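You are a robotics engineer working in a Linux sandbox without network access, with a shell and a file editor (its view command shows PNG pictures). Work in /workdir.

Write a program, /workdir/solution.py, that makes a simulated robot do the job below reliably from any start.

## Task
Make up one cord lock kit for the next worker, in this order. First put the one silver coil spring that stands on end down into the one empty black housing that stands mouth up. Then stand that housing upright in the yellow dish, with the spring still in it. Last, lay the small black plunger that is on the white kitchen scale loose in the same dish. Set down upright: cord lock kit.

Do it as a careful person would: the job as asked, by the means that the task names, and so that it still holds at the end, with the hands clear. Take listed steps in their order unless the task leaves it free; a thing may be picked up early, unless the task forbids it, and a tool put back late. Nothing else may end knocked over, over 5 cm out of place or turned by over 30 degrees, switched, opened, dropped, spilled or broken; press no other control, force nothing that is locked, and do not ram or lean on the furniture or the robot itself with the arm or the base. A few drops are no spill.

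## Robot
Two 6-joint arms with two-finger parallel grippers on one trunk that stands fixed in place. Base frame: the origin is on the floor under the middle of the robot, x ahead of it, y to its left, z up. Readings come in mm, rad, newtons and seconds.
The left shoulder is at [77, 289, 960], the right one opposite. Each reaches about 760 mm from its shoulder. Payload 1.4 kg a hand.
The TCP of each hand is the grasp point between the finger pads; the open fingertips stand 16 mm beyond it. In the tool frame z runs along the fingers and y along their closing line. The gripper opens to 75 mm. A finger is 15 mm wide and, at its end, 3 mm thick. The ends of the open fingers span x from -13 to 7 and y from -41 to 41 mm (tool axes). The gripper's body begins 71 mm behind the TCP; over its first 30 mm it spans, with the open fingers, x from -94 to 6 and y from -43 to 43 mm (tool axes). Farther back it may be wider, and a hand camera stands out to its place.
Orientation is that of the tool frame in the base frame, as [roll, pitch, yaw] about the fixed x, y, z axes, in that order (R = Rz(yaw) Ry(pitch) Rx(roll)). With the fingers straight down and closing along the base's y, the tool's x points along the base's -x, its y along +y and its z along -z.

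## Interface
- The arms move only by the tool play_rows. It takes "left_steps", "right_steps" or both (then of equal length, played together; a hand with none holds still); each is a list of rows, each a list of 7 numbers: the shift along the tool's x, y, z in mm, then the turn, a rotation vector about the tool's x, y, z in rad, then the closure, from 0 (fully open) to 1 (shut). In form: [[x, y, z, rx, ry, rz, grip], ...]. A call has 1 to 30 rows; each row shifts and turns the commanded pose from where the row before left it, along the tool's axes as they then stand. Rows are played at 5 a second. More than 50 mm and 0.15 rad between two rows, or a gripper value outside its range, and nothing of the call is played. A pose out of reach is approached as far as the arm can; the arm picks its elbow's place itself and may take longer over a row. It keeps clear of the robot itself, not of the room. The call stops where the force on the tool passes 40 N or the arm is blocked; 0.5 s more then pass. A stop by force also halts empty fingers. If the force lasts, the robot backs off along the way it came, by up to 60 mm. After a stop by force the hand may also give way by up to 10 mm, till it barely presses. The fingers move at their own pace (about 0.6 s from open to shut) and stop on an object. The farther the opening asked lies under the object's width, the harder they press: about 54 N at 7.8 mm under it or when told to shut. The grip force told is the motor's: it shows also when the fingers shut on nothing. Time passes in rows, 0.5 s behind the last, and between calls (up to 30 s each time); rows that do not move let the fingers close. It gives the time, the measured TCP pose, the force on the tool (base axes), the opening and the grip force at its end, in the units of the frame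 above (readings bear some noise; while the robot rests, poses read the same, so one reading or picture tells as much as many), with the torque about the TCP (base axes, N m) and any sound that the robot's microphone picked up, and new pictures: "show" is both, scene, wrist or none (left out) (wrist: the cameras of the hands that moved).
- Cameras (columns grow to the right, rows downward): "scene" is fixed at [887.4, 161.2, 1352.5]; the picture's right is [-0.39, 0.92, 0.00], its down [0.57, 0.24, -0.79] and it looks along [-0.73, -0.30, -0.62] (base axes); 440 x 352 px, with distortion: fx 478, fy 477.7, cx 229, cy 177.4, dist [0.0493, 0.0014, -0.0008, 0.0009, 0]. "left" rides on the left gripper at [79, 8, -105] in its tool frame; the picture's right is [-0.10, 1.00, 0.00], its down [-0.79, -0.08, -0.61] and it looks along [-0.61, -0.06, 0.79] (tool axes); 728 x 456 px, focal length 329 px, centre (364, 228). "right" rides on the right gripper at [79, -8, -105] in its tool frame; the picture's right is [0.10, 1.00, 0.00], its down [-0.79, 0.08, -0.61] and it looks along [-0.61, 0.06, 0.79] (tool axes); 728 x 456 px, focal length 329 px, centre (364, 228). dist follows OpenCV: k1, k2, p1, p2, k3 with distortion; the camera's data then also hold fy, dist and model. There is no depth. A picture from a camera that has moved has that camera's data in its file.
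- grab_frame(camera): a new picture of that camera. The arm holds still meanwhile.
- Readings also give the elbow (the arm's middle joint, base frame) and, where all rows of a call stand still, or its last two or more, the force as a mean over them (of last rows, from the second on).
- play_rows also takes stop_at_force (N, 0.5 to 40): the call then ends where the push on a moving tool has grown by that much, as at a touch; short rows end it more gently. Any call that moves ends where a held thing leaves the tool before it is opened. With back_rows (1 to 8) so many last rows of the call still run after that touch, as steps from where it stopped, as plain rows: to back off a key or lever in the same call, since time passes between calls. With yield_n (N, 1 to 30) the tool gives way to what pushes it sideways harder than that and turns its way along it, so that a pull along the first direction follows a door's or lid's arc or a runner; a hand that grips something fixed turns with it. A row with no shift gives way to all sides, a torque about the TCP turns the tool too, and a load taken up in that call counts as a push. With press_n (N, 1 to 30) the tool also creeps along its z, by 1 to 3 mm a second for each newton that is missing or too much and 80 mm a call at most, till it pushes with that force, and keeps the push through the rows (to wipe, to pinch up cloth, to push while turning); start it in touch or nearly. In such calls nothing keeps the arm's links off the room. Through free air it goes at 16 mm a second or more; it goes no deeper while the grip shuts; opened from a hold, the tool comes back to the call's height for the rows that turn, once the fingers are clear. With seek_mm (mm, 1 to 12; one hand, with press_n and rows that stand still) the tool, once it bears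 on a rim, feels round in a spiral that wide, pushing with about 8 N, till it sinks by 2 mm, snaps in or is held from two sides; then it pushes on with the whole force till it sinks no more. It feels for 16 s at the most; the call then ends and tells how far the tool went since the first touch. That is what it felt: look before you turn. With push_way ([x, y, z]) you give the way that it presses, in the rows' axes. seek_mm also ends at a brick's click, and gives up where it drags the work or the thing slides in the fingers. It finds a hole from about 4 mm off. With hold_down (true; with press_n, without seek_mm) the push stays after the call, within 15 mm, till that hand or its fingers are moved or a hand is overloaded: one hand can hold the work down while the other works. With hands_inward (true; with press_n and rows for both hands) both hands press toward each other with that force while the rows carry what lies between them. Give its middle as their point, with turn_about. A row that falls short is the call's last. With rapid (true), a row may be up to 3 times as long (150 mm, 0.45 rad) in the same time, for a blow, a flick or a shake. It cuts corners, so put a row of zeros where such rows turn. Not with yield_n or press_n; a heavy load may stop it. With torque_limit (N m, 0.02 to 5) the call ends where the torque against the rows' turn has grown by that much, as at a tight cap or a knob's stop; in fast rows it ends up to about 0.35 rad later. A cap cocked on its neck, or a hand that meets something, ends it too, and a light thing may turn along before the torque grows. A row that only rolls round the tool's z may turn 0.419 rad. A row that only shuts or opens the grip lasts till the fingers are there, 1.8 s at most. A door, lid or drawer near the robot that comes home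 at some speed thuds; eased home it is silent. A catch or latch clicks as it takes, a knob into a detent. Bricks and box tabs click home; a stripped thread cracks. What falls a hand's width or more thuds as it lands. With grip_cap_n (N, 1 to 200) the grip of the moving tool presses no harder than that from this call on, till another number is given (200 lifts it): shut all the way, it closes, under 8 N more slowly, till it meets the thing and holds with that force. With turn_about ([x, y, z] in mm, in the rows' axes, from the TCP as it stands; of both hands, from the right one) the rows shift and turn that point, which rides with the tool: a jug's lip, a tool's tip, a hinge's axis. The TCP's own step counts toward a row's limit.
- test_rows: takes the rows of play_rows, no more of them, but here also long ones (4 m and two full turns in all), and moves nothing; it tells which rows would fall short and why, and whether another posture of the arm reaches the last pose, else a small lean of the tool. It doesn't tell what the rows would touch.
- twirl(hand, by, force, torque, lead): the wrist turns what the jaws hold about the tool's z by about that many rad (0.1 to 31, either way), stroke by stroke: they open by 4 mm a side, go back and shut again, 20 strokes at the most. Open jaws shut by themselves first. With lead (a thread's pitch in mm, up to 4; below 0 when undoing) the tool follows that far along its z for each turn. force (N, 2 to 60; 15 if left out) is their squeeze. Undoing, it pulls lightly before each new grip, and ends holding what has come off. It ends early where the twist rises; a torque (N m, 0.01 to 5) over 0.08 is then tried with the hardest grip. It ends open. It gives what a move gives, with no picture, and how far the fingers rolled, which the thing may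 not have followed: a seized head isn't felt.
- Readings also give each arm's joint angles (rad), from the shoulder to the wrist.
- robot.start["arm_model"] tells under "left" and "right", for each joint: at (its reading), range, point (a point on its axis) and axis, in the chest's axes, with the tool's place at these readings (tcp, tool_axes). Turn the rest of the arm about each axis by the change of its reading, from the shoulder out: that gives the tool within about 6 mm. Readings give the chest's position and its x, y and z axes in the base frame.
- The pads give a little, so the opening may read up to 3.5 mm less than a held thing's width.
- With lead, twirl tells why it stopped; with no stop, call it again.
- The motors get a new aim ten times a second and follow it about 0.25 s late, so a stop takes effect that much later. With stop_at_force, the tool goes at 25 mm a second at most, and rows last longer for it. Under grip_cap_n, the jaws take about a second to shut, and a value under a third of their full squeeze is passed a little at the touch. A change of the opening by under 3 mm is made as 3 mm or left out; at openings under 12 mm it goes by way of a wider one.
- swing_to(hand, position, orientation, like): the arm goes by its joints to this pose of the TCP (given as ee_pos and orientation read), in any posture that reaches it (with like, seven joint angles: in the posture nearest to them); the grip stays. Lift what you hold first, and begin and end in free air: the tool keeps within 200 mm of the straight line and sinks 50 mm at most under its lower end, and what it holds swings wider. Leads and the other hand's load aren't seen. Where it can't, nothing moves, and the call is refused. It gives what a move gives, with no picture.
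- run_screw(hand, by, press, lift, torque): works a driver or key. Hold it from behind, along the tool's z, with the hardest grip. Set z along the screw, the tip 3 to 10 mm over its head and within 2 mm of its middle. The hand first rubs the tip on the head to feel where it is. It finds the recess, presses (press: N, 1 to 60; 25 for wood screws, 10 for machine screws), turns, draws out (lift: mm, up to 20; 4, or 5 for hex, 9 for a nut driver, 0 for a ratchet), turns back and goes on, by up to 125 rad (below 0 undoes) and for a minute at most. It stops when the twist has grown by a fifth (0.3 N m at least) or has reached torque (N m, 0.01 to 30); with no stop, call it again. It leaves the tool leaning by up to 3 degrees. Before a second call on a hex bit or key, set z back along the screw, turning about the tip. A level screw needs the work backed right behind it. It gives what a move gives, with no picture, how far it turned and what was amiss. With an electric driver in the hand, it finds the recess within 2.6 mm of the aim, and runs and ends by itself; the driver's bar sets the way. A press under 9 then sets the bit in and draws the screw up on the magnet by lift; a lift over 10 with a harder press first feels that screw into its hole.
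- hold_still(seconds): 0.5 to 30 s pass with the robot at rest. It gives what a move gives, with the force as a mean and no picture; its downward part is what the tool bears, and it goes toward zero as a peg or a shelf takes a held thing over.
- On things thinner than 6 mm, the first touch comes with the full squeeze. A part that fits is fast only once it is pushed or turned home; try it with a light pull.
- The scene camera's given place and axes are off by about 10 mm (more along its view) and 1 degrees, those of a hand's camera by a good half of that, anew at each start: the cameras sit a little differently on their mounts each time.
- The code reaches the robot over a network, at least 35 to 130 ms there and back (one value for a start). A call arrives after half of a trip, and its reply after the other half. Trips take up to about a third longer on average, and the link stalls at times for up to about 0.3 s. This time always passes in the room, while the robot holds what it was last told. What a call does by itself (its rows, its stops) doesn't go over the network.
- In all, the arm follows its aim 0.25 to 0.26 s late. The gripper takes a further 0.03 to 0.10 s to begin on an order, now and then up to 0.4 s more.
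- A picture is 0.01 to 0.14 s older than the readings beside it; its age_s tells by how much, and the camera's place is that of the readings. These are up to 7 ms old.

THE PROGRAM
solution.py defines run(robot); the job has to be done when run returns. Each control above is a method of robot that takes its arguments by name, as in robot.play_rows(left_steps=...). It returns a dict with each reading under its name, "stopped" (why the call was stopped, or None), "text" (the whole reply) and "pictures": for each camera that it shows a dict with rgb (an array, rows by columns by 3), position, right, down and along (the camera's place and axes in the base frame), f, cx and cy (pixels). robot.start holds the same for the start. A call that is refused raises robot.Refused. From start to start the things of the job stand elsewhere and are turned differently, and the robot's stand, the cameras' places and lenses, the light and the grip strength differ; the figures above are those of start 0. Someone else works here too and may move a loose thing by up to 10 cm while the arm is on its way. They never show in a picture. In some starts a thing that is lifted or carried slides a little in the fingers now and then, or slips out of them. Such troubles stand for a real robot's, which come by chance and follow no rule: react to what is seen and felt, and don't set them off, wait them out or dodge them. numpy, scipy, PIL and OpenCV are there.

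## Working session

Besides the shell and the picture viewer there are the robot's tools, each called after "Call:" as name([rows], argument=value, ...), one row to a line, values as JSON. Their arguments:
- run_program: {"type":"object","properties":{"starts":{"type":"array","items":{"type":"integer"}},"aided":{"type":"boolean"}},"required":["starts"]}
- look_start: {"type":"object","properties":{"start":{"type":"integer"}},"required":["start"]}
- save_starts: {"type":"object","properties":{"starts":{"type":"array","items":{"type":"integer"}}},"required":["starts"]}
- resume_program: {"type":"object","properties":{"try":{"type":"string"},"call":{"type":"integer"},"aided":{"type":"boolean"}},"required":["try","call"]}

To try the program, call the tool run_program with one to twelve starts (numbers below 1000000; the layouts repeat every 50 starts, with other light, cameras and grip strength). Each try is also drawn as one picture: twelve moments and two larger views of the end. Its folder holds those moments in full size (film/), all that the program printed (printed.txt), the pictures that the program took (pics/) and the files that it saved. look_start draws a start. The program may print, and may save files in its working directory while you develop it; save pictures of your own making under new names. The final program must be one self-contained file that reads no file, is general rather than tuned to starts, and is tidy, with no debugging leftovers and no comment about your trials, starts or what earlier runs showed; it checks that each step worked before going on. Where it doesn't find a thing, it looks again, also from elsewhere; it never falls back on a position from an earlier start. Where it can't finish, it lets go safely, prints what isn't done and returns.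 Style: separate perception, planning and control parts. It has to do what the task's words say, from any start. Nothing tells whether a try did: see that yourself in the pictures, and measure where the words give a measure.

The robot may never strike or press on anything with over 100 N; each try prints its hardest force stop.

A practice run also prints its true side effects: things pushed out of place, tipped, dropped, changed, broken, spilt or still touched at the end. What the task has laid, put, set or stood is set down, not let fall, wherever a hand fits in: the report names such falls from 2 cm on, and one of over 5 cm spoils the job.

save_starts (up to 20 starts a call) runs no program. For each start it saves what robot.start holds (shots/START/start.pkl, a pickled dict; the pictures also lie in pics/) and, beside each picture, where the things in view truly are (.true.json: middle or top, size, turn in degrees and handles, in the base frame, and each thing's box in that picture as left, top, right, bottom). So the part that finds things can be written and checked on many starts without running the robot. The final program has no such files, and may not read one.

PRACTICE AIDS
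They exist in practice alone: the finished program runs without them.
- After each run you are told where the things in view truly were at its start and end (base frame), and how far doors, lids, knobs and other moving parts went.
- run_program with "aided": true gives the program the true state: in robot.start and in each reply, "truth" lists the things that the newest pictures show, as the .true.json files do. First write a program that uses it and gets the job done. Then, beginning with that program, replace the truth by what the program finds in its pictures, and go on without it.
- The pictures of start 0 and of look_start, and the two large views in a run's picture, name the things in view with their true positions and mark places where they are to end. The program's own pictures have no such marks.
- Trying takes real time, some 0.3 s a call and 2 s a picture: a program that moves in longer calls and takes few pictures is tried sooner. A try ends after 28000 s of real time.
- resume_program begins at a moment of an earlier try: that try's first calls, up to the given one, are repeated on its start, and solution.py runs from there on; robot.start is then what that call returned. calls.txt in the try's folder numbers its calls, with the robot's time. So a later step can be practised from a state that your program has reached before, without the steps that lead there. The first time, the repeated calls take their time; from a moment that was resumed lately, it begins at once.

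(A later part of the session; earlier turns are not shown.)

```bash
cd /workdir && sed -n 245,315p src/f_job.py; cat dev_tail.py; cat lg.sh ins.sh t88.py
```

```text
            p, R = grasp.pose(self.world.place(thing) + height * UP)
            miss = (p - arm.pose()[0]) @ turn(grasp.yaw * UP)
            dbg("take", grasp.name, "miss", miss)  #DBG
            if (np.abs(miss) < slack * np.array(within)).all():
                return
            arm.move(p, R, 4, settle=True)
        raise Trouble(f"the fingers did not come to rest at the {grasp.name}")

    def feel_ground(self, arm, grasp):
        """Lower the fingers astride a thing till they touch what it rests on, to know how high that is."""
        world, thing = self.world, self.world.things[grasp.name]
        foot = world.place(thing)
        if grasp.room(world, foot - (arm.tip() - foot)[2] * UP) < 1.5:
            return
        for depth in (6, 12):
            arm.shift((foot[2] - depth - arm.tip()[2]) * UP, 2.0, joints=arm.IN_PLANE)
            dbg("feel", grasp.name, (arm.tip() - foot)[2], np.array(arm.reply[arm.hand + "_contact_force"]))  #DBG
            if (arm.tip() - foot)[2] > 3.5 - depth:
                self.watch(arm, thing, bearing=True)
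                dbg("felt", thing.pose[3], world.table, world.place(thing) - foot)  #DBG
                break
        for other in world.things.values():
            if {thing.name, other.name} == {"spring", "housing"} and not other.felt_by:
                other.pose[3] = thing.pose[3]

    def take(self, grasp):
        """Close in on a thing and grip it."""
        world, name, thing = self.world, grasp.name, self.world.things[grasp.name]
        over = 2.0 if name == "plunger" else 0.0
        arm = self.straddle(grasp, (22, 9, over))
        if name != "housing" and not thing.felt_by:
            self.feel_ground(arm, grasp)
            arm.move(*grasp.pose(self.place(name) + over * UP), 4, settle=True)
        self.close_in(arm, grasp, over, (1.2, 0.8, 0.7) if name == "spring" else (1.5, 0.8, 1.5))
        if name == "plunger":
            height = (arm.pose()[0] - grasp.pose(self.place(name))[0])[2]
            arm.shift(-(height + 0.5) * UP, 1, settle=True, joints=arm.IN_PLANE)
            self.watch(arm, thing)
            dbg("take", name, "miss", grasp.pose(self.place(name))[0] - arm.pose()[0])  #DBG
        held = Held(name, self.place(name), thing.pose[2], *arm.pose())
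        tru(arm)  #DBG
        arm.grip(self.GRIP_FORCE[name])
        dbg("gripped", name, arm.opening, arm.reply[arm.hand + "_finger_force"], held.foot)  #DBG
        least, most = self.HELD_WIDTH[name]
        if not least < arm.opening < most:
            arm.open(grasp.opening)
            world.expect(name, self.place(name), thing.pose[2])
            raise Trouble(f"the grip did not get the {name} right")
        arm.held = held
        del world.things[name]
        return arm

    def lift(self, arm):
        arm.shift((self.world.table + CARRY_HEIGHT - arm.foot()[2]) * UP, 10, tolerance=15)
        peek(arm)  #DBG

    def set_down(self, arm, place, R, opening, feel=True):
        """Lower the held thing to a place and on till it bears, let go and draw the hand up."""
        arm.carry(place + 8 * UP, R, 6, settle=True)
        for depth in range(0, 13, 3):
            before = (arm.foot() - place)[2]
            arm.carry(place - depth * UP, R, 4)
            height = (arm.foot() - place)[2]
            dbg("set", arm.foot() - place)  #DBG
            if height + depth > 3.5 and before - height < 1.2 or height < 2.5 and not feel:
                break
        held, foot, axes = arm.held, arm.foot(), arm.pose()[1] @ arm.held.axes
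        dbg("set", foot - place); peek(arm)  #DBG
        arm.open(opening)
        peek(arm)  #DBG
        self.world.expect(held.name, foot, np.arctan2(axes[1, 0], axes[0, 0]))


import pickle, traceback
np.set_printoptions(suppress=True, linewidth=250, precision=1, floatmode="fixed", legacy="1.25")
_LINES, _REC = [], []
def dbg(*a):
    _LINES.append("[%d] " % len(_REC) + " ".join("%.2f" % x if isinstance(x, float) else str(x) for x in a))
def peek(arm):
    tru(arm, arm.robot.grab_frame(camera=arm.hand))
def tru(arm, reply=None):
    T = {t["name"]: t for t in (reply or arm.reply).get("truth", [])}
    out = []
    for n, k in (("yellow dish", "D"), ("coil spring", "S"), ("cord lock housing with spring", "H"), ("cord lock plunger", "P")):
        if n in T: out.append("%s%s y%s t%s" % (k, np.array(T[n].get("centre", T[n].get("top"))), T[n].get("yaw"), T[n].get("tilt")))
    if out: dbg("    truth", *out)
class _Rec:
    def __init__(s, robot):
        s.robot, s.start, s.Refused = robot, robot.start, robot.Refused
    def __getattr__(s, name):
        def call(**kw):
            r = getattr(s.robot, name)(**kw)
            c = dict(r); c["pictures"] = {k: dict(p, rgb=cv2.imencode(".png", p["rgb"])[1]) for k, p in (r.get("pictures") or {}).items()}
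            _REC.append((name, kw, c))
            return r
        return call
_main = run
def run(robot):
    try:
        _main(_Rec(robot))
    except Exception:
        print(traceback.format_exc()[-900:])
    open("dbg.txt", "w").write("\n".join(_LINES) + "\n")
    pickle.dump((robot.start, _REC), open("rec.pkl", "wb"))
#!/bin/bash
# lg.sh run from to [pattern-to-drop]
awk -v a=$2 -v b=$3 '{n=substr($1,2,length($1)-2)+0; if(n>=a&&n<=b)print}' runs/$1/dbg.txt | grep -vE "${4:-  mv |cal }" | sed -E 's/ +/ /g; s/\.0([] ])/\1/g; s/ D\[[^]]*\] y[^ ]* t[^ ]*//; s/ P\[[^]]*\] y[^ ]* t90//' | cut -c1-170
#!/bin/bash
for d in runs/$1_*; do echo "== $d $(grep -E 'SPRING' $d/dbg.txt | head -1) $(grep -E 'PINCH' $d/dbg.txt | awk '{printf " pinch %s",$3}') glint $(grep glint $d/dbg.txt | awk '{printf " %s",$NF}' | awk '{for(i=NF-3;i<=NF;i++)printf " %s",$i}')"; grep -E "\] (sink|aim)" $d/dbg.txt | sed -E 's/ +/ /g' | awk '/aim/{last=$0} /sink/{ if(last!="")printf("\n%s ::",last); last=""; printf(" %s%s:%.1f/%.1f",$3,substr($4,1,1),$5,$6)} END{print ""}' | grep -v '^$'; done 2>/dev/null | cut -c1-260
from replay import *
import glob
from scipy.spatial.transform import Rotation as Ro
np.set_printoptions(precision=1,suppress=True,floatmode='fixed')
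for rn in sorted(sum((glob.glob('runs/%s*'%a) for a in sys.argv[1:]),[])):
    try: S,R=load(rn)
    except Exception: continue
    last=None;out=[]
    for i,(n,kw,c) in enumerate(R):
        if n!='play_rows': continue
        h='left' if 'left_steps' in kw else 'right'
        if 'grip_cap_n' in kw and c[h+'_width']>3:
            Rm=Ro.from_euler('xyz',last[h+'_orientation']).as_matrix()
            d=Rm.T@(np.array(c[h+'_ee_pos'])-last[h+'_ee_pos'])
            out.append('%d:w%.0f%s'%(i+1,c[h+'_width'],d))
        last=c
    print(rn[5:],*out)
```

```bash
cd /workdir && cat src/a_geom.py src/c_world.py
```

```text
"""Make up a cord lock kit: the spring into the housing, the housing into the dish, the plunger beside it.

The arms' readings are too rough for parts this small, so each arm is first calibrated by its
camera against the kitchen scale and its own fingers. Every later picture refines that
calibration together with the things' places. Lengths are in mm and angles in rad.
"""
import cv2
import numpy as np
from scipy.ndimage import map_coordinates
from scipy.spatial.transform import Rotation

# ---------------------------------------------------------------- geometry

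UP = np.array([0.0, 0.0, 1.0])
HANDS = ("right", "left")
TIP, CAMERA = 16.0, np.array([79.0, 0.0, -105.0])


def unit(v):
    return v / np.linalg.norm(v, axis=-1, keepdims=True)


def turn(rotvec):
    return cv2.Rodrigues(np.asarray(rotvec, float))[0]


def rotvec(R):
    return Rotation.from_matrix(R).as_rotvec()


def wrap(angle, period=2 * np.pi):
    return (angle + period / 2) % period - period / 2


def heading(yaw):
    return np.array([np.cos(yaw), np.sin(yaw), 0.0])


def tool_axes(yaw, pitch=0.0):
    """Fingers down, leaning forward by pitch toward the heading yaw; they close level."""
    return turn(yaw * UP) @ turn([0, -pitch, 0]) @ np.diag([-1.0, 1.0, -1.0])


class Kinematics:
    """The six moving joints of one arm."""

    JOINTS = [0, 1, 3, 4, 5, 6]
    STRAIGHT_ELBOW = 0.24
    LINK_KG = (0.0, 1.4, 1.0, 0.45, 0.4, 0.7)

    def __init__(self, start, hand):
        model = start["arm_model"][hand]
        self.at, self.range, self.point, axis = (
            np.array(model[key], float)[self.JOINTS] for key in ("at", "range", "point", "axis"))
        self.axis = unit(axis)
        self.tcp = np.array(model["tcp"], float)
        self.axes = Rotation.from_matrix(np.array(model["tool_axes"]).T).as_matrix()
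        self.chest = np.array(start["chest position"], float)
        self.shoulder = self.chest + self.point[0]

    def chain(self, q):
        """The tool's pose, and each joint's axis and place."""
        R, t, axes, points = np.eye(3), self.chest, [], []
        for axis, point, change in zip(self.axis, self.point, q - self.at):
            axes.append(R @ axis)
            points.append(R @ point + t)
            R = R @ turn(axis * change)
            t = points[-1] - R @ point
        return R @ self.tcp + t, R @ self.axes, np.array(axes), np.array(points)

    def forward(self, q):
        return self.chain(q)[:2]

    def jacobian(self, q):
        p, _, axes, points = self.chain(q)
        return np.vstack([np.cross(axes, p - points).T, axes.T])

    def gravity(self, q):
        """Rough torque of the arm's own weight at each joint, in N m."""
        p, _, axes, points = self.chain(q)
        middles = (points + np.vstack([points[1:], p])) / 2
        weights = -9.81e-3 * np.array(self.LINK_KG)[:, None] * UP
        return np.array([axes[j] @ np.cross(middles[j:] - points[j], weights[j:]).sum(0)
                         for j in range(6)])

    def inverse(self, p, R, q, margin=0.0, bend=0.0):
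        """Joints nearest to the pose within the limits, and by how many mm they miss it."""
        low, high = self.range[:, 0] + margin, self.range[:, 1] - margin
        low[2] = self.STRAIGHT_ELBOW + bend
        weight = np.array([1, 1, 1, 150, 150, 150.0])
        q = np.clip(q, low, high)
        for _ in range(60):
            here, axes = self.forward(q)
            miss = np.r_[p - here, rotvec(R @ axes.T)] * weight
            J = self.jacobian(q) * weight[:, None]
            push = J.T @ miss
            J[:, ((q <= low) & (push < 0)) | ((q >= high) & (push > 0))] = 0
            step = np.linalg.solve(J.T @ J + 4 * np.eye(6), J.T @ miss)
            if np.abs(step).max() < 1e-6:
                break
            q = np.clip(q + step * min(1, 0.3 / np.abs(step).max()), low, high)
        return q, np.linalg.norm(miss)

    def bearing(self, p):
        """The heading from the shoulder to a point."""
        return np.arctan2(p[1] - self.shoulder[1], p[0] - self.shoulder[0])

    def distance(self, p):
        return np.hypot(p[0] - self.shoulder[0], p[1] - self.shoulder[1])

    def posture(self, p, R, margin=0.1, bend=0.35):
        """Joints for the pose with room to spare, or None."""
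        first = self.at[0] + self.axis[0, 2] * wrap(self.bearing(p) - self.bearing(self.chest + self.point[2]))
        q, miss = self.inverse(p, R, np.array([first, 0.6, 1.4, 0.8, 1.57, 0.0]), margin, bend)
        return q if miss < 0.2 and self.clears_body(p, R) else None

    def clears_body(self, p, R):
        """Whether the hand keeps off the arm's own column and the robot's stand."""
        tip, camera = p + TIP * R[:, 2], p + R @ CAMERA
        return self.distance(camera) > 100 and (tip[0] > 230 or tip[2] > 870) and (camera[0] > 207 or camera[2] > 870)


# ---------------------------------------------------------------- perception: calibration

class Thing:
    """A thing for as long as it stays in one place; level is its foot's height over the table.

    Its pose is x, y, yaw and by how much higher its ground is for the hand that has felt it.
    """

    def __init__(self, name, place, yaw, level):
        self.name, self.pose, self.level = name, np.array([place[0], place[1], yaw, 0.0]), level
        self.seen, self.seen_by, self.felt_by = 0, None, None


class World:
    """Fits the arms' errors and the things' places to all pictures together.

    An arm's errors are its joints' offsets, their sag under load, the shift and turn of the
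    camera on its mount and how far bright things bleed in its pictures. Each picture also
    has the play that the joints had at that moment.
    """

    OFFSET, SAG, SHIFT, SPIN, BLEED = slice(0, 6), slice(6, 12), slice(12, 15), slice(15, 18), 18
    ARM_SPREAD = np.r_[[0.03] * 6, [1e-6, 0.002, 0.004, 0.02, 0.02, 1e-6], [5.0] * 3, [0.008] * 3, 0.5]
    PLAY_SPREAD = np.array([0.0025, 0.001, 0.001, 0.0015, 0.002, 0.002])
    TABLE, TABLE_SPREAD, TOUCH_SPREAD = 750.0, 3.0, 0.2
    PIXEL_SPREAD = {"scale": 0.25, "dish": 1.0, "spring": 0.35, "housing": 0.2, "plunger": 0.5}

    def __init__(self, start):
        self.kinematics = {hand: Kinematics(start, hand) for hand in HANDS}
        self.errors = {hand: np.zeros(19) for hand in HANDS}
        self.mounts = {}
        for hand, kinematics in self.kinematics.items():
            p, R = kinematics.forward(kinematics.at)
            camera = View(start["pictures"][hand]).camera
            self.mounts[hand] = R.T @ (camera.p - p), R.T @ camera.R
        self.table = self.TABLE
        self.views, self.things, self.alarms = [], {}, 0

    def view(self, hand, reply, play=0.0):
        """The view that a reply holds, placed by the calibration so far."""
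        view, kinematics = HandView(reply["pictures"][hand], hand, reply[hand + "_width"]), self.kinematics[hand]
        R = view.camera.R @ self.mounts[hand][1].T
        read = np.array(reply[hand + "_joint angles"])[Kinematics.JOINTS]
        view.joints = kinematics.inverse(view.camera.p - R @ self.mounts[hand][0], R, read, -0.1, -0.1)[0]
        view.torque, view.play = kinematics.gravity(view.joints), np.zeros(6) + play
        self.place_view(view)
        view.mask_gripper(5 if any(v.finger_edges for v in self.views if v.hand == hand) else 20)
        return view

    def joint_errors(self, hand, torque):
        return self.errors[hand][self.OFFSET] + self.errors[hand][self.SAG] * torque

    def place_view(self, view):
        errors, (shift, axes) = self.errors[view.hand], self.mounts[view.hand]
        q = view.joints + self.joint_errors(view.hand, view.torque) + view.play
        p, R, joint_axes, joint_points = self.kinematics[view.hand].chain(q)
        shift, axes = shift + errors[self.SHIFT], turn(errors[self.SPIN]) @ axes
        view.tool = p, R
        view.tool_camera = Camera(shift, axes, view.f, view.centre)
        view.camera = Camera(p + R @ shift, R @ axes, view.f, view.centre)
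        return joint_axes, joint_points

    def place(self, thing):
        return np.r_[thing.pose[:2], self.table + thing.level + thing.pose[3]]

    def support(self, place):
        """The name of what a small thing at a place rests on, and that one's height over the table."""
        dish, scale = self.things.get("dish"), self.things.get("scale")
        if dish and np.linalg.norm(place[:2] - dish.pose[:2]) < DISH_RADIUS - 12:
            return "dish", DISH_FLOOR
        if scale and (2 * np.abs((place - self.place(scale)) @ turn(scale.pose[2] * UP))[:2] < SCALE_SIZE).all():
            return "scale", SCALE_TOP
        return "table", 0.0

    def off_scale(self, place):
        return self.support(place)[0] != "scale"

    def dark_things(self):
        """Places of what could be taken for the plunger: the housing, and the panel at either end of the scale."""
        scale = self.things["scale"]
        panels = box([-SCALE_PANEL[0], SCALE_PANEL[0]], np.linspace(-1, 1, 9) * SCALE_PANEL[1], [SCALE_TOP])
        places = list(self.place(scale) + panels @ turn(scale.pose[2] * UP).T)
        if "housing" in self.things:
            places += [self.place(self.things["housing"]) + z * UP for z in (4, 12, 20)]
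        return places

    def expect(self, name, place, yaw=0.0):
        """Take a thing to be at a place where it has not been seen yet."""
        last = self.things.get(name)
        thing = self.things[name] = Thing(name, place, yaw, 0.0 if name in ("scale", "dish") else self.support(place)[1])
        if last and last.felt_by and np.linalg.norm(place[:2] - last.pose[:2]) < 20:
            thing.pose[3], thing.felt_by = last.pose[3], last.felt_by

    def tolerance(self, view, thing, place):
        """How far from its place a thing may show without having moved.

        That is more from afar and from a new posture, the more so the more often things have seemed to move.
        """
        if thing.name == "scale" and thing.seen < 2:
            return 80.0
        sight = view.camera.p - place
        known = [v.joints for v in self.views if v.hand == view.hand and thing in dict(v.sightings)]
        novelty = min((np.linalg.norm((view.joints - q)[:5]) for q in known), default=0.0)
        return (4 + 0.03 * np.linalg.norm(sight) + 4 * (1 + self.alarms) * novelty) / max(unit(sight)[2], 0.5)

    def note(self, view, name, edges):
        """Take in a sighting. One that is too far from the last place to be an error starts a new place."""
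        if name in self.things and self.things[name].felt_by not in (None, view.hand):
            del self.things[name]
        thing = self.things.get(name)
        if (thing is None or not thing.seen
                or np.linalg.norm(edges.place[:2] - thing.pose[:2]) > self.tolerance(view, thing, edges.place)
                or name not in ("spring", "dish") and abs(wrap(edges.yaw - thing.pose[2], np.pi)) > 0.25):
            self.expect(name, edges.place, edges.yaw)
            thing = self.things[name]
        if name in ("spring", "dish"):
            edges.points = edges.points @ turn(edges.yaw * UP).T
            thing.pose[2] = 0.0
        elif abs(wrap(edges.yaw - thing.pose[2])) > np.pi / 2:
            edges.points = edges.points * [-1, -1, 1]
        thing.seen, thing.seen_by = thing.seen + 1, view.hand
        view.sightings.append((thing, edges))

    def equations(self, view, columns, size):
        """The view's weighted pixel errors, and their slopes by the unknowns and by its play."""
        joint_axes, joint_points = self.place_view(view)
        arm, bleed = columns[view.hand], self.errors[view.hand][self.BLEED]
        errors, slopes = [], []
        for thing, edges in [(None, edges) for edges in view.finger_edges] + view.sightings:
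            J = np.zeros((len(edges.points), size + 6))
            own = J[:, arm:arm + 19]
            if thing is None:
                camera, R, X, spread = view.tool_camera, np.eye(3), edges.points, 0.15
            else:
                camera, R, spread = view.camera, view.tool[1], self.PIXEL_SPREAD[thing.name] * edges.roughness
                arms = edges.points @ turn(thing.pose[2] * UP).T
                X = self.place(thing) + arms
            error = ((camera.project(X) - edges.seen) * edges.normals).sum(1)
            slope = camera.slope(X, edges.normals)
            own[:, self.SHIFT] = -slope @ R
            own[:, self.SPIN] = -np.cross(X - camera.p, slope) @ R
            if thing is not None:
                by_joint = -np.einsum("njk,nk->nj", np.cross(joint_axes, X[:, None] - joint_points), slope)
                own[:, self.OFFSET], own[:, self.SAG], J[:, size:] = by_joint, by_joint * view.torque, by_joint
                J[:, 0] = J[:, columns[thing] + 3] = slope[:, 2]
                J[:, columns[thing]:columns[thing] + 2] = slope[:, :2]
                if thing.name not in ("spring", "dish"):
                    J[:, columns[thing] + 2] = np.cross(arms, slope)[:, 2]
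            if thing is None or thing.name == "scale":
                own[:, self.BLEED] = -1 if thing is None else 1
                error = error + bleed * own[:, self.BLEED]
            elif thing.name != "dish":
                error, J = error - error.mean(), J - J.mean(0)
            weight = 1 / (spread * np.sqrt(len(error) / 4)) / np.sqrt(1 + np.mean(error ** 2) / (4 * spread + 1) ** 2)
            errors.append(error * weight)
            slopes.append(J * weight)
        if view.bears_beside:
            tip, J = lowest_tip(*view.tool, view.opening), np.zeros((1, size + 6))
            own, by_joint = J[:, arm:arm + 19], np.cross(joint_axes, tip - joint_points)[:, 2]
            own[:, self.OFFSET], own[:, self.SAG], J[:, size:] = by_joint, by_joint * view.torque, by_joint
            J[:, 0] = J[:, columns[view.bears_beside] + 3] = -1
            errors.append([(tip - self.place(view.bears_beside))[2] / self.TOUCH_SPREAD])
            slopes.append(J / self.TOUCH_SPREAD)
        return np.concatenate(errors), np.vstack(slopes)

    def adjust(self, view, rounds=3):
        """Add a view and fit everything anew."""
        if view.sightings or view.finger_edges or view.bears_beside:
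            self.views.append(view)
        for earlier in self.views[:-1]:
            earlier.rgb = earlier.grey = earlier.clear = None
        things = list({thing: None for v in self.views for thing, _ in v.sightings})
        columns = {hand: 1 + 19 * k for k, hand in enumerate(HANDS)}
        columns.update({thing: 39 + 4 * k for k, thing in enumerate(things)})
        size = 39 + 4 * len(things)
        felt = [v.bears_beside for v in self.views]
        spreads = [[1e3, 1e3, 3, 10 if thing in felt else 1e-3] for thing in things]
        firmness = 1 / np.concatenate([[self.TABLE_SPREAD], self.ARM_SPREAD, self.ARM_SPREAD, *spreads]) ** 2
        for _ in range(rounds):
            now = np.concatenate([[self.table - self.TABLE], *self.errors.values(), np.zeros(size - 39)])
            H, g, plays = np.diag(firmness), firmness * now, []
            for v in self.views:
                error, J = self.equations(v, columns, size)
                shared, own = J[:, :size], J[:, size:]
                inverse = np.linalg.inv(own.T @ own + np.diag(self.PLAY_SPREAD ** -2))
                link, pull = shared.T @ own, own.T @ error + v.play / self.PLAY_SPREAD ** 2
                H += shared.T @ shared - link @ inverse @ link.T
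                g += shared.T @ error - link @ inverse @ pull
                plays.append((inverse, link, pull))
            step = -np.linalg.solve(H, g)
            self.table += step[0]
            for hand in HANDS:
                self.errors[hand] += step[columns[hand]:columns[hand] + 19]
            for thing in things:
                thing.pose += step[columns[thing]:columns[thing] + 4]
            for v, (inverse, link, pull) in zip(self.views, plays):
                v.play -= inverse @ (pull + link.T @ step)
        self.place_view(view)
```

```bash
cd /workdir && cat src/b_see.py
```

```text
# ---------------------------------------------------------------- perception: shapes

def ring(radius, z, count=32):
    angles = np.arange(count) * 2 * np.pi / count
    return np.c_[radius * np.cos(angles), radius * np.sin(angles), np.full(count, float(z))]


def box(x, y, z):
    return np.array(np.meshgrid(x, y, z)).reshape(3, -1).T


def plate(length, width, z, corner=0.0):
    """The edge of a level rectangle, its length along x, with round corners."""
    arc = ring(1.0, 0.0, 24) @ turn([0, 0, np.pi / 24]).T
    return arc * corner + np.sign(arc) * [length / 2 - corner, width / 2 - corner, 0] + z * UP


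SCALE_SIZE, SCALE_TOP, SCALE_PANEL = (220.0, 170.0), 18.0, (86.0, 55.0)
DISH_RADIUS, DISH_RIM, DISH_FLOOR = 60.0, 37.0, 7.0
SPRING_WIDTH, SPRING_LENGTH = 6.0, 17.0
HOUSING_TOP, MOUTH_SIZE = 24.0, (11.0, 7.0)
PLUNGER_LENGTH, PLUNGER_WIDTH, PLUNGER_HEIGHT = 16.0, 11.0, 6.0

SHAPES = {
    "scale": np.vstack([plate(*SCALE_SIZE, z, 20.0) for z in (17.6, 12.3)]),
    "dish": np.vstack([ring(59.2, 36.3, 48), ring(50.3, 14.0, 48), ring(34.0, 0.0, 48)]),
    "spring": np.vstack([ring(SPRING_WIDTH / 2, z, 16) for z in (0.3, SPRING_LENGTH - 0.3)]),
    "housing": plate(*MOUTH_SIZE, HOUSING_TOP),
    "plunger": np.vstack([plate(PLUNGER_LENGTH, PLUNGER_WIDTH, z, 1.0) for z in (0.2, PLUNGER_HEIGHT - 0.2)]
                         + [[[PLUNGER_LENGTH / 2 + 3, y, z] for y in (-1.5, 1.5) for z in (1.5, 4.5)]]),
}
HOUSING_BODY = np.vstack([plate(11.5, 10.0, 0.0, 2.5), plate(18.0, 11.5, 6.3, 3.5),
                          plate(17.5, 11.4, 19.3, 3.5), plate(13.6, 9.9, HOUSING_TOP, 2.4)])
# One finger in the tool frame; y counts outward from its pad.
FINGER_END = np.array([[6.0, 0.15, 16], [6.0, 2.83, 16], [-4.9, 0.15, 16],
                       [6.3, 6.2, -4], [6.3, 0.15, -4], [-22.4, 0.15, -4]])
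FINGER_ROOT = np.array([[6.0, 31, -68], [6.0, 27, -45], [6.0, 0, -68], [-52.0, 0, -68]])


def finger(points, side, opening):
    return (points + [0, opening / 2, 0]) * [1, side, 1]


def lowest_tip(p, R, opening):
    corners = p + np.vstack([finger(FINGER_END[:3], side, opening) for side in (-1, 1)]) @ R.T
    return corners[corners[:, 2].argmin()]


# ---------------------------------------------------------------- perception: pictures

class Camera:
    def __init__(self, p, R, f, centre):
        self.p, self.R, self.f, self.centre = p, R, f, centre

    def project(self, X):
        c = (X - self.p) @ self.R
        return self.centre + self.f * c[..., :2] / np.maximum(c[..., 2:], 1e-3)

    def ray(self, uv):
        xy = (np.asarray(uv) - self.centre) / self.f
        return unit(np.concatenate([xy, np.ones_like(xy[..., :1])], -1) @ self.R.T)

    def on_level(self, uv, z):
        ray = self.ray(uv)
        return self.p + ray * (z - self.p[2]) / np.minimum(ray[..., 2:], -1e-3)

    def pixels_per_mm(self, X):
        return self.f / max((X - self.p) @ self.R[:, 2], 1e-3)

    def slope(self, X, normals):
        """How far each point's image moves along its normal per mm that the point moves."""
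        c = (X - self.p) @ self.R
        along = -(normals * c[:, :2]).sum(1) / c[:, 2]
        return (np.c_[normals, along] * self.f / c[:, 2:]) @ self.R.T


def sample(image, uv, outside=np.nan):
    """Image values at pixel coordinates, in which the first pixel's middle is (0.5, 0.5)."""
    return map_coordinates(image, [uv[..., 1] - 0.5, uv[..., 0] - 0.5], np.float32, order=1, cval=outside)


def blur(image, sigma):
    return cv2.GaussianBlur(image, (0, 0), sigma)


def disc(radius):
    size = 2 * int(round(radius)) + 1
    return cv2.getStructuringElement(cv2.MORPH_ELLIPSE, (size, size))


def fill_hull(mask, uv, value=1):
    hull = cv2.convexHull(np.clip(uv, -2000, 2000).astype(np.float32))
    cv2.fillConvexPoly(mask, np.round((hull - 0.5) * 16).astype(np.int32), value, shift=4)


def outline(camera, points, count):
    """Points spread along the outline of a convex body, and its outward normals in the picture."""
    corners = points[cv2.convexHull(camera.project(points).astype(np.float32), returnPoints=False)[:, 0]]
    following = np.roll(corners, -1, 0)
    sides = camera.project(following) - camera.project(corners)
    lengths = np.linalg.norm(sides, axis=1)
    ends = np.cumsum(lengths)
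    places = (np.arange(count) + 0.5) * ends[-1] / count
    k = np.searchsorted(ends, places)
    back = ((ends[k] - places) / lengths[k])[:, None]
    return following[k] + (corners[k] - following[k]) * back, unit(sides[k] @ [[0, -1], [1, 0]])


def snap(image, uv, normals, reach):
    """Where the image falls outward by the largest share near each point, and the size of that fall."""
    steps = np.arange(-reach - 2, reach + 2.01, 0.25)
    lines = uv[:, None] + normals[:, None] * steps[:, None]
    across = (normals @ [[0, 1], [-1, 0]])[:, None] * 0.7
    profile = sum(sample(image, lines + k * across) for k in (-1, 0, 1)) / 3
    fall = np.nan_to_num(profile[:, :-4] - profile[:, 4:])
    steps = steps[2:-2]
    share = fall / (np.nan_to_num(profile[:, 2:-2]) + 15) * (np.abs(steps) <= reach)
    near = np.abs(steps - steps[share.argmax(1)][:, None]) <= 1.0
    peak = (fall * near).argmax(1)
    height = fall[np.arange(len(uv)), peak]
    weight = (np.abs(steps - steps[peak][:, None]) <= 1.25) * (np.clip(fall - 0.4 * height[:, None], 0, None) + 1e-9)
    return uv + normals * ((weight @ steps) / weight.sum(1))[:, None], height * np.isfinite(profile).all(1)


class Edges:
    """Points of a body's outline (in its own frame), and where a picture shows them."""

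    def __init__(self, points, seen, normals, share, place, axes):
        self.points, self.seen, self.normals = points, seen, normals
        self.share, self.place, self.axes = share, place, axes
        self.roughness = 1.0

    @property
    def yaw(self):
        return np.arctan2(self.axes[1, 0], self.axes[0, 0])


def trace(camera, image, clear, shape, place, axes, freedom, reaches, contrast, count=48, keep=None, halo=0.0):
    """Move a convex shape until its outline lies on the image's edges; it is brighter inside.

    freedom is the expected shift (mm) and turn (rad); halo is how many pixels the shape spreads in the image.
    """
    freedom, moved, swell = np.r_[freedom, 0.7], np.zeros(7), halo
    for reach in reaches:
        world, normals = outline(camera, place + shape @ axes.T, count)
        points = (world - place) @ axes
        wanted = np.ones(count, bool) if keep is None else keep(points)
        seen, fall = snap(image, camera.project(world) + swell * normals, normals, reach)
        wanted &= sample(clear, camera.project(world), 0) > 0.5
        good = wanted & (fall > contrast) & (sample(clear, seen, 0) > 0.5)
        if good.sum() < 6:
            return None
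        points, seen, normals = points[good], seen[good], normals[good]
        for _ in range(4):
            world = place + points @ axes.T
            error = ((camera.project(world) - seen) * normals).sum(1) + swell
            slope = camera.slope(world, normals)
            J = np.c_[slope, np.cross(world - place, slope), np.ones(len(slope))] * freedom
            weight = 1 / (1 + (error / (0.25 * reach)) ** 2) / (0.3 * reach) ** 2
            step = -np.linalg.solve(J.T @ (J * weight[:, None]) + np.eye(7), J.T @ (weight * error) + moved)
            moved += step
            step *= freedom
            place, axes, swell = place + step[:3], turn(step[3:6]) @ axes, swell + step[6]
    good = np.abs(error) < max(1.0, reach / 2)
    if good.sum() < 6:
        return None
    return Edges(points[good], (seen - halo * normals)[good], normals[good], good.sum() / wanted.sum(), place, axes)


class View:
    """One picture with its camera, and the part of it that the gripper leaves clear."""

    def __init__(self, picture):
        self.rgb = np.asarray(picture["rgb"], np.float32)
        self.f, self.centre = picture["f"], np.array([picture["cx"], picture["cy"]], float)
        if picture.get("dist") is not None:
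            lens = np.array([[self.f, 0, self.centre[0]], [0, picture["fy"], self.centre[1]], [0, 0, 1]])
            self.rgb = cv2.undistort(self.rgb, lens, np.array(picture["dist"], float))
        axes = np.array([picture["right"], picture["down"], picture["along"]], float).T
        self.camera = Camera(np.array(picture["position"], float), Rotation.from_matrix(axes).as_matrix(),
                             self.f, self.centre)
        self.grey = self.rgb.mean(2)
        self.clear = np.ones_like(self.grey)

    def yellowness(self):
        red, green, blue = cv2.split(blur(self.rgb, 0.6))
        return (np.minimum(red, green) - blue - 0.6 * np.abs(red - green)) / (red + 40)

    def plan(self, middle, half, step):
        """A square grid on the level of middle, its rows along x, and the grid's pixels."""
        ticks = np.arange(-half, half + step / 2, step)
        grid = middle + np.stack(np.meshgrid(ticks, ticks, [0.0], indexing="ij"), -1)[:, :, 0]
        return grid, self.camera.project(grid)

    def shows(self, X, margin=0):
        """Whether a point and margin pixels around it are in the picture and clear of the gripper."""
        around = self.camera.project(X) + margin * ring(1.0, 0, 8)[:, :2]
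        return bool((sample(self.clear, around, 0) > 0.5).all())


class HandView(View):
    """A picture of a hand's camera, with the arm's state and what was found in it."""

    def __init__(self, picture, hand, opening):
        super().__init__(picture)
        self.hand, self.opening = hand, opening
        self.joints = self.torque = self.tool = self.tool_camera = None
        self.play = np.zeros(6)
        self.sightings, self.finger_edges, self.bears_beside = [], [], None

    def mask_gripper(self, margin):
        mask = np.zeros(self.grey.shape, np.uint8)
        for side in (-1, 1):
            for part in (FINGER_END, np.vstack([FINGER_END[3:], FINGER_ROOT])):
                fill_hull(mask, self.tool_camera.project(finger(part, side, self.opening)))
        mask[int(self.tool_camera.project(FINGER_ROOT[2])[1]) - 8:] = 1
        self.clear = 1 - cv2.dilate(mask, disc(margin)).astype(np.float32)


def inside_plate(size, corner, yaw, half, step):
    """For each cell of a plan grid, its depth in mm inside a turned rounded rectangle."""
    ticks = np.arange(-half, half + step / 2, step)
    cells = np.stack(np.meshgrid(ticks, ticks, indexing="ij"), -1) @ turn(yaw * UP)[:2, :2]
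    beyond = np.abs(cells) - np.array(size) / 2 + corner
    return corner - np.linalg.norm(np.maximum(beyond, 0), axis=-1) - np.minimum(beyond.max(-1), 0)


# ---------------------------------------------------------------- perception: the things

SLIDE = (20, 20, 1e-6, 1e-6, 1e-6, 1e-6)
SLIDE_AND_TURN = (20, 20, 1e-6, 1e-6, 1e-6, 0.3)
LOOSE = (30, 30, 15, 0.06, 0.06, 0.15)


def find_fingers(view, within):
    """The outlines of the fingers' ends where they stand against something white."""
    camera, found = view.tool_camera, []
    ground = cv2.dilate(view.grey, disc(6))
    lit = (ground > 0.6 * np.percentile(view.grey, 97)).astype(np.float32)
    shade = view.grey / (ground + 1)
    white = np.where(lit > 0, shade, 0.3).astype(np.float32)
    for side in (-1, 1):
        shape = finger(FINGER_END, side, view.opening)
        column, row = camera.project(shape[0]).astype(int)
        mask = np.zeros(white.shape, np.uint8)
        fill_hull(mask, camera.project(shape))
        part = np.s_[row - 6:row + 20, column - 20:column + 21]
        inner, outer = mask[part], (cv2.dilate(mask, disc(4)) - mask)[part]
        scores = cv2.matchTemplate(white[row - 6 - within:row + 20 + within, column - 20 - within:column + 21 + within],
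                                   (outer / outer.sum() - inner / inner.sum()).astype(np.float32), cv2.TM_CCORR)
        _, score, _, best = cv2.minMaxLoc(scores)
        if score < 0.35:
            continue
        shift = camera.R[:, :2] @ (np.array(best) - within) / camera.pixels_per_mm(shape[0])
        edges = trace(camera, 400 - 100 * shade, cv2.erode(lit, disc(2)), shape, shift, np.eye(3),
                      (3, 3, 3, 0.01, 0.01, 0.01), (3, 2, 2), 12, 140, lambda points: points[:, 2] > 2)
        if edges is not None and edges.share > 0.85 and len(edges.points) >= 35:
            found.append(edges)
    return found


def locate_scale(view, table, guess=None):
    """Roughly where a white rounded rectangle of the scale's size lies: a score, and its place and yaw or None."""
    middle, half, yaws = np.array([500.0, 0.0]), 500, np.arange(0, np.pi, np.pi / 36)
    if guess is not None:
        middle, half, yaws = guess[:2], 260, [guess[2]]
    grid, uv = view.plan(np.r_[middle, table + SCALE_TOP], half, 5)
    known = sample(view.clear, uv, 0) > 0.5
    values = sample(view.rgb.min(2), uv, 0)
    if known.sum() < 500:
        return 0.0, None
    level = (np.percentile(values[known], 20) + np.percentile(values[known], 98)) / 2
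    signs = (np.where(values > level, 1, -1) * known).astype(np.float32)
    best = (0.3, None)
    for yaw in yaws:
        depth = inside_plate(SCALE_SIZE, 20, yaw, 170, 5)
        inner, outer = (cv2.filter2D(signs, -1, (part / part.sum()).astype(np.float32), borderType=cv2.BORDER_CONSTANT)
                        for part in (depth > 0, (depth <= 0) & (depth > -25)))
        score = inner - np.maximum(outer + 0.6, 0)
        k = np.unravel_index(score.argmax(), score.shape)
        if score[k] > best[0]:
            best = (score[k], np.r_[grid[k][:2], yaw])
    return best


def along_scale_side(points):
    return (np.abs(points[:, :2]) < np.array(SCALE_SIZE) / 2 - 25).any(1)


def trace_scale(view, table, pose):
    """The scale's outline, from a rough place and yaw."""
    white = view.rgb.min(2)
    place, axes = np.r_[pose[:2], table], turn(pose[2] * UP)
    unmarked = cv2.morphologyEx(white, cv2.MORPH_CLOSE, disc(8))
    for image, reaches, keep in ((unmarked, (24, 16, 10, 8), None), (white, (8, 6, 3, 2, 2), along_scale_side)):
        edges = trace(view.camera, image, view.clear, SHAPES["scale"], place, axes, LOOSE, reaches, 8, 170, keep)
        if edges is None:
            return None
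        place, axes = edges.place, edges.axes
    return edges if edges.share > 0.88 and len(edges.points) >= 40 else None


def find_scale(view, table, pose):
    edges = trace_scale(view, table, pose)
    if edges is None:
        pose = locate_scale(view, table, pose)[1]
        edges = None if pose is None else trace_scale(view, table, pose)
    return edges


def find_dish(view, table, guess=None):
    """The outline of the dish: near a guessed place, or else round one of the yellow blobs."""
    yellow, places = view.yellowness(), [] if guess is None else [guess]
    mask = cv2.morphologyEx(((yellow > 0.2) & (view.clear > 0.5)).astype(np.uint8), cv2.MORPH_OPEN, disc(2))
    _, _, stats, middles = cv2.connectedComponentsWithStats(mask)
    for k in 1 + np.argsort(-stats[1:, cv2.CC_STAT_AREA])[:3]:
        place = view.camera.on_level(middles[k], table + 25) - 25 * UP
        if stats[k, cv2.CC_STAT_AREA] > 0.3 * (DISH_RADIUS * view.camera.pixels_per_mm(place)) ** 2 > 60:
            places.append(place)
    for place in places:
        size = min(DISH_RADIUS * view.camera.pixels_per_mm(place), 160)
        edges = trace(view.camera, 100 + 100 * np.clip(yellow, -0.05, 0.3), view.clear, SHAPES["dish"], place, np.eye(3),
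                      (30, 30, 4, 0.01, 0.01, 1e-6), (0.5 * size, 0.3 * size, 12, 6, 4, 4), 4, 90,
                      lambda points: points[:, 2] > 10, 1.8)
        if edges is not None and edges.share > 0.65 and len(edges.points) >= 27:
            return edges
    return None
```

```bash
cd /workdir && cat src/b2_things.py; cat replay.py vw.py
```

```text
def spots(view, table, bright):
    """Places of small bright or dark things that stand alone on the table, likeliest first."""
    step, height = 2.0, SPRING_LENGTH / 2 if bright else HOUSING_TOP * 0.7
    grid, uv = view.plan(np.array([450.0, 0.0, table + height]), 450, step)
    known = (sample(view.clear, uv, 0) > 0.5) & ((grid - view.camera.p) @ view.camera.R[:, 2] > 30)
    sharpness = view.camera.f / np.linalg.norm(grid - view.camera.p, axis=-1) ** 2 * (view.camera.p[2] - table)
    known &= sharpness > 0.25
    values = np.log(sample(blur(view.rgb.min(2) if bright else view.rgb.max(2), 0.6), uv, 0) + 8)
    ground = cv2.medianBlur((45 * values).astype(np.uint8), 31).astype(np.float32) / 45
    excess = (values - ground) * known
    strength = blur(excess if bright else -excess, (2.0 if bright else 3.5) / step)
    peaks = (strength == cv2.dilate(strength, disc(15 / step))) & (strength > 0.12) & known
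    found = []
    for k in zip(*np.nonzero(peaks)):
        place = grid[k] - height * UP
        score = min(strength[k], prominence(view, place, bright))
        if score > 0.25:
            found.append((score, place))
    return sorted(found, key=lambda spot: -spot[0])


def looks_like_table(log_colour):
    return log_colour.max() < np.log(190) and np.ptp(log_colour) < 0.45


def prominence(view, place, bright):
    """By how much a small thing is brighter, or darker, than all of the table round it."""
    radius, height = (9, SPRING_LENGTH) if bright else (20, HOUSING_TOP)
    points, normals = outline(view.camera, place + np.vstack([ring(radius, 0, 16), ring(radius, height, 16)]), 32)
    gaps = np.array([1.0, 3.0, 6.0])[:, None, None] * max(view.camera.pixels_per_mm(place), 0.7)
    around = view.camera.project(points) + gaps * normals
    clear = sample(view.clear, around)
    if np.isnan(clear).mean() > 0.05 or (clear > 0.5).mean() < 0.6:
        return 0.0
    own = view.camera.project(place + np.vstack([ring(radius / 5, z * height, 8) for z in (0.3, 0.5, 0.7)]))
    own, around = (np.log(np.stack([sample(view.rgb[..., c], uv, 0) for c in range(3)], -1) + 8)
                   for uv in (own, around[clear > 0.5]))
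    ground = np.median(around, 0)
    if not looks_like_table(ground):
        return 0.0
    own, around = (colours.min(1) if bright else -colours.max(1) for colours in (own, around))
    return np.percentile(own, 65) - 2 * np.percentile(around, 90) + np.median(around)


def is_bare(view, place, radius=30.0):
    """Whether the view shows nothing but plain table round a place."""
    grid, uv = view.plan(place, radius + 10, 1.0)
    inside, around = (np.linalg.norm(grid - place, axis=-1) < radius + more for more in (0, 10))
    if not (sample(view.clear, uv[around], 0) > 0.5).all():
        return False
    colours = np.log(np.stack([sample(channel, uv, 0) for channel in cv2.split(view.rgb)], -1) + 8)
    colours[~around] = np.median(colours[inside], 0)
    ground = np.median(colours[inside], 0)
    return looks_like_table(ground) and np.abs(blur(colours, 1.5) - blur(colours, 6.0))[inside].max() < 0.2


def window(middle, half, zoom=4):
    """The pixel coordinates of a finely sampled square of the picture."""
    ticks = np.arange(-half, half, 1 / zoom)
    return middle + np.stack(np.meshgrid(ticks, ticks), -1)


def nearest_blob(mask, uv, middle, bridge):
    """The pixels of the blob nearest to middle; gaps up to bridge samples wide don't split it."""
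    if not mask.any():
        return None
    _, labels = cv2.connectedComponents(cv2.dilate(mask.astype(np.uint8), disc(bridge / 2)))
    labels = labels * mask
    areas = np.bincount(labels.ravel())
    areas[0] = 0
    distance = np.where(areas[labels] > 0.3 * areas.max(), np.linalg.norm(uv - middle, axis=-1), np.inf)
    return uv[labels == labels.flat[distance.argmin()]]


def enclose(camera, pixels, shape, place, axes, freedom, clear=None, halo=0.0):
    """Move a convex shape until it just encloses the pixels: by how many mm it misses, and its outline."""
    normals = ring(1.0, 0, 24)[:, :2]
    seen = pixels[(pixels @ normals.T).argmax(0)]
    if clear is not None:
        free = sample(clear, seen + 1.5 * normals, 0) > 0.5
        if free.sum() < 18:
            return np.inf, None
        normals, seen = normals[free], seen[free]
    freedom, moved = np.r_[freedom, 0.7], np.zeros(7)
    swell = halo
    for _ in range(8):
        points = shape[(camera.project(place + shape @ axes.T) @ normals.T).argmax(0)]
        world = place + points @ axes.T
        error = ((camera.project(world) - seen) * normals).sum(1) + swell
        slope = camera.slope(world, normals)
        J = np.c_[slope, np.cross(world - place, slope), np.ones(len(slope))] * freedom
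        step = -np.linalg.solve(J.T @ J + np.eye(7), J.T @ error + moved)
        moved += step
        step *= freedom
        place, axes, swell = place + step[:3], turn(step[3:6]) @ axes, swell + step[6]
    miss = np.sqrt(np.mean(error ** 2) + 0.25 * (swell - halo) ** 2) / camera.pixels_per_mm(place)
    return miss, Edges(points, seen, normals, 1.0, place, axes)


def glints(view, middle, half, pixels_per_mm):
    """The cluster of thin bright marks nearest to middle, which is how coiled wire shows."""
    uv = window(middle, half)
    marks = sample(cv2.morphologyEx(view.rgb.min(2), cv2.MORPH_TOPHAT, disc(max(2 * pixels_per_mm, 3))), uv, 0)
    ground, top = np.median(marks), np.percentile(marks, 99.3)
    if top < 3 * ground + 15:
        return None
    return nearest_blob(marks > ground + 0.35 * (top - ground), uv, middle, 10 * pixels_per_mm)


def find_spring(view, place):
    """The outline of a spring that stands near a place."""
    camera, middle = view.camera, place + SPRING_LENGTH / 2 * UP
    size = camera.pixels_per_mm(middle)
    pixels = glints(view, camera.project(middle), 20 * size, size)
    if pixels is None:
        return None
    place = camera.on_level(pixels.mean(0), middle[2]) - SPRING_LENGTH / 2 * UP
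    miss, edges = enclose(camera, pixels, SHAPES["spring"], place, np.eye(3), SLIDE, view.clear)
    view.dbg = miss
    return edges if miss < 0.6 + 0.5 / size else None


def edge_field(view, middle, half, zoom):
    """The direction of the colour edges in a window, as vectors of twice their angle, at most 1 long."""
    uv = window(middle, half, zoom)
    patch = np.stack([sample(channel, uv, 0) for channel in cv2.split(np.log(blur(view.rgb, 0.5) + 12))], -1)
    known = sample(cv2.erode(view.clear, disc(1)), uv, 0) > 0.5
    dx, dy = cv2.Sobel(patch, -1, 1, 0), cv2.Sobel(patch, -1, 0, 1)
    xx, yy, xy = (blur((a * b).sum(2), 0.5 * zoom) * known for a, b in ((dx, dx), (dy, dy), (dx, dy)))
    grain = np.median((xx + yy)[known]) if known.any() else 0.0
    return (np.stack([xx - yy, 2 * xy], -1) / (xx + yy + 4 * grain + 1e-6)[..., None]).astype(np.float32)


def match_housing(view, place, yaws, within, zoom=2):
    """The score, mouth's pixel and yaw at which the outlines of a housing and its mouth lie best along edges."""
    camera, top = view.camera, place + HOUSING_TOP * UP
    middle, size = camera.project((place + top) / 2), camera.pixels_per_mm(top)
    half, reach = int(20 * size) + 2, int(within * size) + 1
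    field, best = edge_field(view, middle, half + reach, zoom), (0.0, middle, 0.0)
    for yaw in yaws:
        score = 1.0
        for shape, count in ((HOUSING_BODY, 80), (SHAPES["housing"], 40)):
            points, normals = outline(camera, place + shape @ turn(yaw * UP).T, count)
            columns, rows = np.clip(np.round((camera.project(points) - middle + half) * zoom), 0, 2 * half * zoom - 1).T
            pattern = np.zeros((2 * half * zoom, 2 * half * zoom, 2), np.float32)
            nx, ny = normals.T
            np.add.at(pattern, (rows.astype(int), columns.astype(int)), np.c_[nx * nx - ny * ny, 2 * nx * ny] / count)
            score = score * np.sqrt(np.maximum(cv2.matchTemplate(field, pattern, cv2.TM_CCORR), 0))
        _, peak, _, at = cv2.minMaxLoc(score)
        if peak > best[0]:
            best = peak, camera.project(top) + np.array(at) / zoom - reach, yaw
    return best


def find_housing(view, place):
    """The edge of the mouth of a housing that stands near a place; it is rough if the spring glints in it."""
    yaw = 0.0
    for turns, within, zoom, least in ((np.arange(0, 180, 10), 14, 2, 0.25), (np.arange(-8, 9, 2), 2, 3, 0.42)):
        score, pixel, yaw = match_housing(view, place, yaw + np.radians(turns), within, zoom)
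        view.dbg = score
        if score < least:
            return None
        place = view.camera.on_level(pixel, place[2] + HOUSING_TOP) - HOUSING_TOP * UP
    edges = trace_mouth(view, place, yaw, view.clear) if glint_in_mouth(view, place, yaw) < 1.2 else None
    return edges or rough_mouth(view, place, yaw)


def track_housing(view, place, yaw):
    """Find a housing of known place and yaw again in a view too flat to tell its distance."""
    score, pixel, _ = match_housing(view, place, [yaw], 9, 3)
    view.dbg = score
    top = place + HOUSING_TOP * UP
    shift = view.camera.R[:, :2] @ (pixel - view.camera.project(top)) / view.camera.pixels_per_mm(top)
    return rough_mouth(view, place + shift, yaw) if score > 0.42 else None


def rough_mouth(view, place, yaw):
    axes = turn(yaw * UP)
    points, normals = outline(view.camera, place + SHAPES["housing"] @ axes.T, 24)
    edges = Edges((points - place) @ axes, view.camera.project(points), normals, 1.0, place, axes)
    edges.roughness = 3.0
    return edges


def trace_mouth(view, place, yaw, clear):
    reach = max(1.0, 0.7 * view.camera.pixels_per_mm(place))
    edges = trace(view.camera, 1000 - view.grey, clear, SHAPES["housing"], place, turn(yaw * UP),
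                  SLIDE_AND_TURN, (reach, reach, 1.0), 3, 44, along_mouth_side)
    return edges if edges is not None and edges.share > 0.7 else None


def along_mouth_side(points):
    return (np.abs(points[:, :2]) < np.array(MOUTH_SIZE) / 2 - 1).any(1)


def find_upright(view, name, place, within, possible):
    """The spring or the housing: at a place, or else at a likely spot within some mm of it, where that is possible."""
    def places():
        if view.shows(place + 15 * UP):
            yield place
        yield from [spot for _, spot in spots(view, place[2], name == "spring")
                    if np.linalg.norm(spot - place) < within and possible(spot)][:4]

    finds = ((find_spring if name == "spring" else find_housing)(view, spot) for spot in places())
    return next((edges for edges in finds if edges is not None and possible(edges.place)), None)


def dark_marks(view, place, within, avoid):
    """Places of the plunger-sized dark marks near a place, strongest first, but none near those to avoid."""
    step, lift = 1.5, PLUNGER_HEIGHT / 2 * UP
    grid, uv = view.plan(place + lift, within + 20, step)
    values = np.log(sample(view.rgb.max(2), uv, 0) + 8)
    strength = blur(cv2.morphologyEx(values, cv2.MORPH_BLACKHAT, disc(13 / step)), 3.5 / step)
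    peaks = (strength == cv2.dilate(strength, disc(9 / step))) & (strength > 0.2) & (sample(view.clear, uv, 0) > 0.5)
    peaks &= np.linalg.norm(grid - place - lift, axis=-1) < within
    for point in avoid:
        peaks &= np.linalg.norm(grid - view.camera.on_level(view.camera.project(point), grid[0, 0, 2]), axis=-1) > 13
    return grid[peaks][np.argsort(-strength[peaks])] - lift


def find_plunger(view, place, within, avoid):
    """The dark mark at a place, or else within some mm of it, that best has the plunger's outline."""
    marks = dark_marks(view, place, within, avoid)
    fits = [outline_plunger(view, mark) for mark in [m for m in marks if np.linalg.norm(m - place) < 12] or marks[:4]]
    miss, edges = min(fits, key=lambda fit: fit[0], default=(np.inf, None))
    view.dbg = miss
    return edges if miss < 0.8 else None


def outline_plunger(view, place):
    """By how many mm a plunger lying near a place misses the sharp edges or the dark patch there, and its outline."""
    camera = view.camera
    middle, size = camera.project(place + PLUNGER_HEIGHT / 2 * UP), camera.pixels_per_mm(place)
    uv = window(middle, 16 * size)
    smooth, grey = blur(view.grey, 0.7), sample(view.grey + 255 * (1 - view.clear), uv, 255)
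    steepness = sample(np.hypot(cv2.Sobel(smooth, -1, 1, 0), cv2.Sobel(smooth, -1, 0, 1)) * view.clear, uv, 0)
    own, ground = np.percentile(grey[np.linalg.norm(uv - middle, axis=-1) < 4 * size], 70), np.median(grey)

    def sharp(share):
        return nearest_blob(steepness > share * np.percentile(steepness, 99.5), uv, middle, 8 * size), 1.2

    def dark(share):
        mask = (grey < own + share * (ground - own)).astype(np.uint8)
        return nearest_blob(cv2.morphologyEx(mask, cv2.MORPH_OPEN, disc(2.8 * size)) > 0, uv, middle, 2), -0.3

    fits = [(np.inf, None)]
    for pixels, halo in (sharp(0.5), dark(0.27), dark(0.16), sharp(0.2)):
        if pixels is not None and min(miss for miss, _ in fits) > 0.55:
            fits += [enclose(camera, pixels, SHAPES["plunger"], place, turn(yaw * UP), (20, 20, 1e-6, 1e-6, 1e-6, 1.0),
                             view.clear, halo) for yaw in np.arange(8) * np.pi / 4]
    return min(fits, key=lambda fit: fit[0])


def glint_in_mouth(view, place, yaw):
    """How much brighter than the housing's rim the brightest part of its inside is, as a ratio."""
    grid, uv = view.plan(place + HOUSING_TOP * UP, 9, 0.25)
    values = sample(view.rgb.min(2), uv, 0)
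    beyond = (np.abs((grid - place) @ turn(yaw * UP))[..., :2] - np.array(MOUTH_SIZE) / 2).max(-1)
    return np.percentile(values[beyond < -0.3], 96) / (np.median(values[(beyond > 0.2) & (beyond < 1.4)]) + 3)
import pickle,sys,cv2,numpy as np,subprocess
def load(run):
    S,R=pickle.load(open(run+'/rec.pkl','rb'))
    return S,R
def unpack(c):
    c=dict(c);c['pictures']={k:dict(p,rgb=cv2.imdecode(p['rgb'],1)) for k,p in c['pictures'].items()};return c
class End(BaseException): pass
class Fake:
    Refused=ValueError
    def __init__(s,run,stop=None): s.start,s.R=load(run);s.i=0;s.stop=stop
    def __getattr__(s,name):
        def call(**kw):
            if s.i>=len(s.R) or s.R[s.i][0]!=name or (s.stop and s.i>=s.stop): raise End()
            s.i+=1;return unpack(s.R[s.i-1][2])
        return call
def replay(run,stop=None,src='/workdir/solution.py'):
    """returns (globals, job) after playing the recorded replies"""
    G={};exec(compile(open(src).read(),'solution.py','exec'),G)
    jobs=[];J=G['Job'];init=J.__init__
    def ini(s,*a): jobs.append(s);init(s,*a)
    J.__init__=ini
    try: G['_main'](G['_Rec'](Fake(run,stop)))
    except End: pass
    return G,jobs[0]
def views(run):
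    """(call number, hand, merged reply) of each picture"""
    S,R=load(run);last=S
    for i,(n,kw,c) in enumerate(R):
        if n=='grab_frame': yield i+1,kw['camera'],{**last,**unpack(c)}
        else: last=c
# usage: vw.py run calls... : crops around the fingertips
import sys
from replay import *
run=sys.argv[1]; calls=[int(a) for a in sys.argv[2:] if a.isdigit()]
opt=dict(a.split('=') for a in sys.argv[2:] if '=' in a)
w=int(opt.get('w',50));k=int(opt.get('k',3));n=int(opt.get('n',4));gam=float(opt.get('g',.6))
ims=[]
for i,h,r in views(run):
    if i in calls or (i+1 in calls and 0):
        p=r['pictures'][h]; rgb=p['rgb']
        cx,cy=int(opt.get('x',364)),int(opt.get('y',205))
        a=cv2.copyMakeBorder(rgb,400,400,400,400,0)[cy-w+400:cy+w+400,cx-w+400:cx+w+400]
        im=cv2.resize((255*(a[:,:,::-1]/255.)**gam).astype(np.uint8),None,fx=k,fy=k,interpolation=cv2.INTER_CUBIC)
        cv2.putText(im,str(i),(2,14),0,.5,(0,255,255),1); ims.append(im)
while len(ims)%n: ims.append(0*ims[0])
cv2.imwrite('m.png',np.vstack([np.hstack(ims[i:i+n]) for i in range(0,len(ims),n)]))
```

```bash
cd /workdir && ls runs | grep -E '^04[678]'; ls runs/046_start35; ls runs/046_start35/pics | tail -12; cat runs/046_start35/pics/279_right.json | head -30
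```

```text
046_start35
046_start36
046_start37
046_start38
046_start39
046_start40
046_start41
046_start42
047_start43
047_start44
047_start45
047_start46
047_start47
047_start48
047_start49
048_start48
048_start98
calls.txt
film
film.png
pics
printed.txt
solution.py
262_right.json
262_right.png
264_right.json
264_right.png
266_right.json
266_right.png
271_right.json
271_right.png
279_right.json
279_right.png
282_right.json
282_right.png
{"position": [451.8, -185.1, 973.8], "right": [-0.3771, 0.9252, -0.0407], "down": [0.5603, 0.2629, 0.7855], "along": [0.7375, 0.2734, -0.6176], "f": 328.6, "cx": 364.0, "cy": 228.0, "age_s": 0.024}
```

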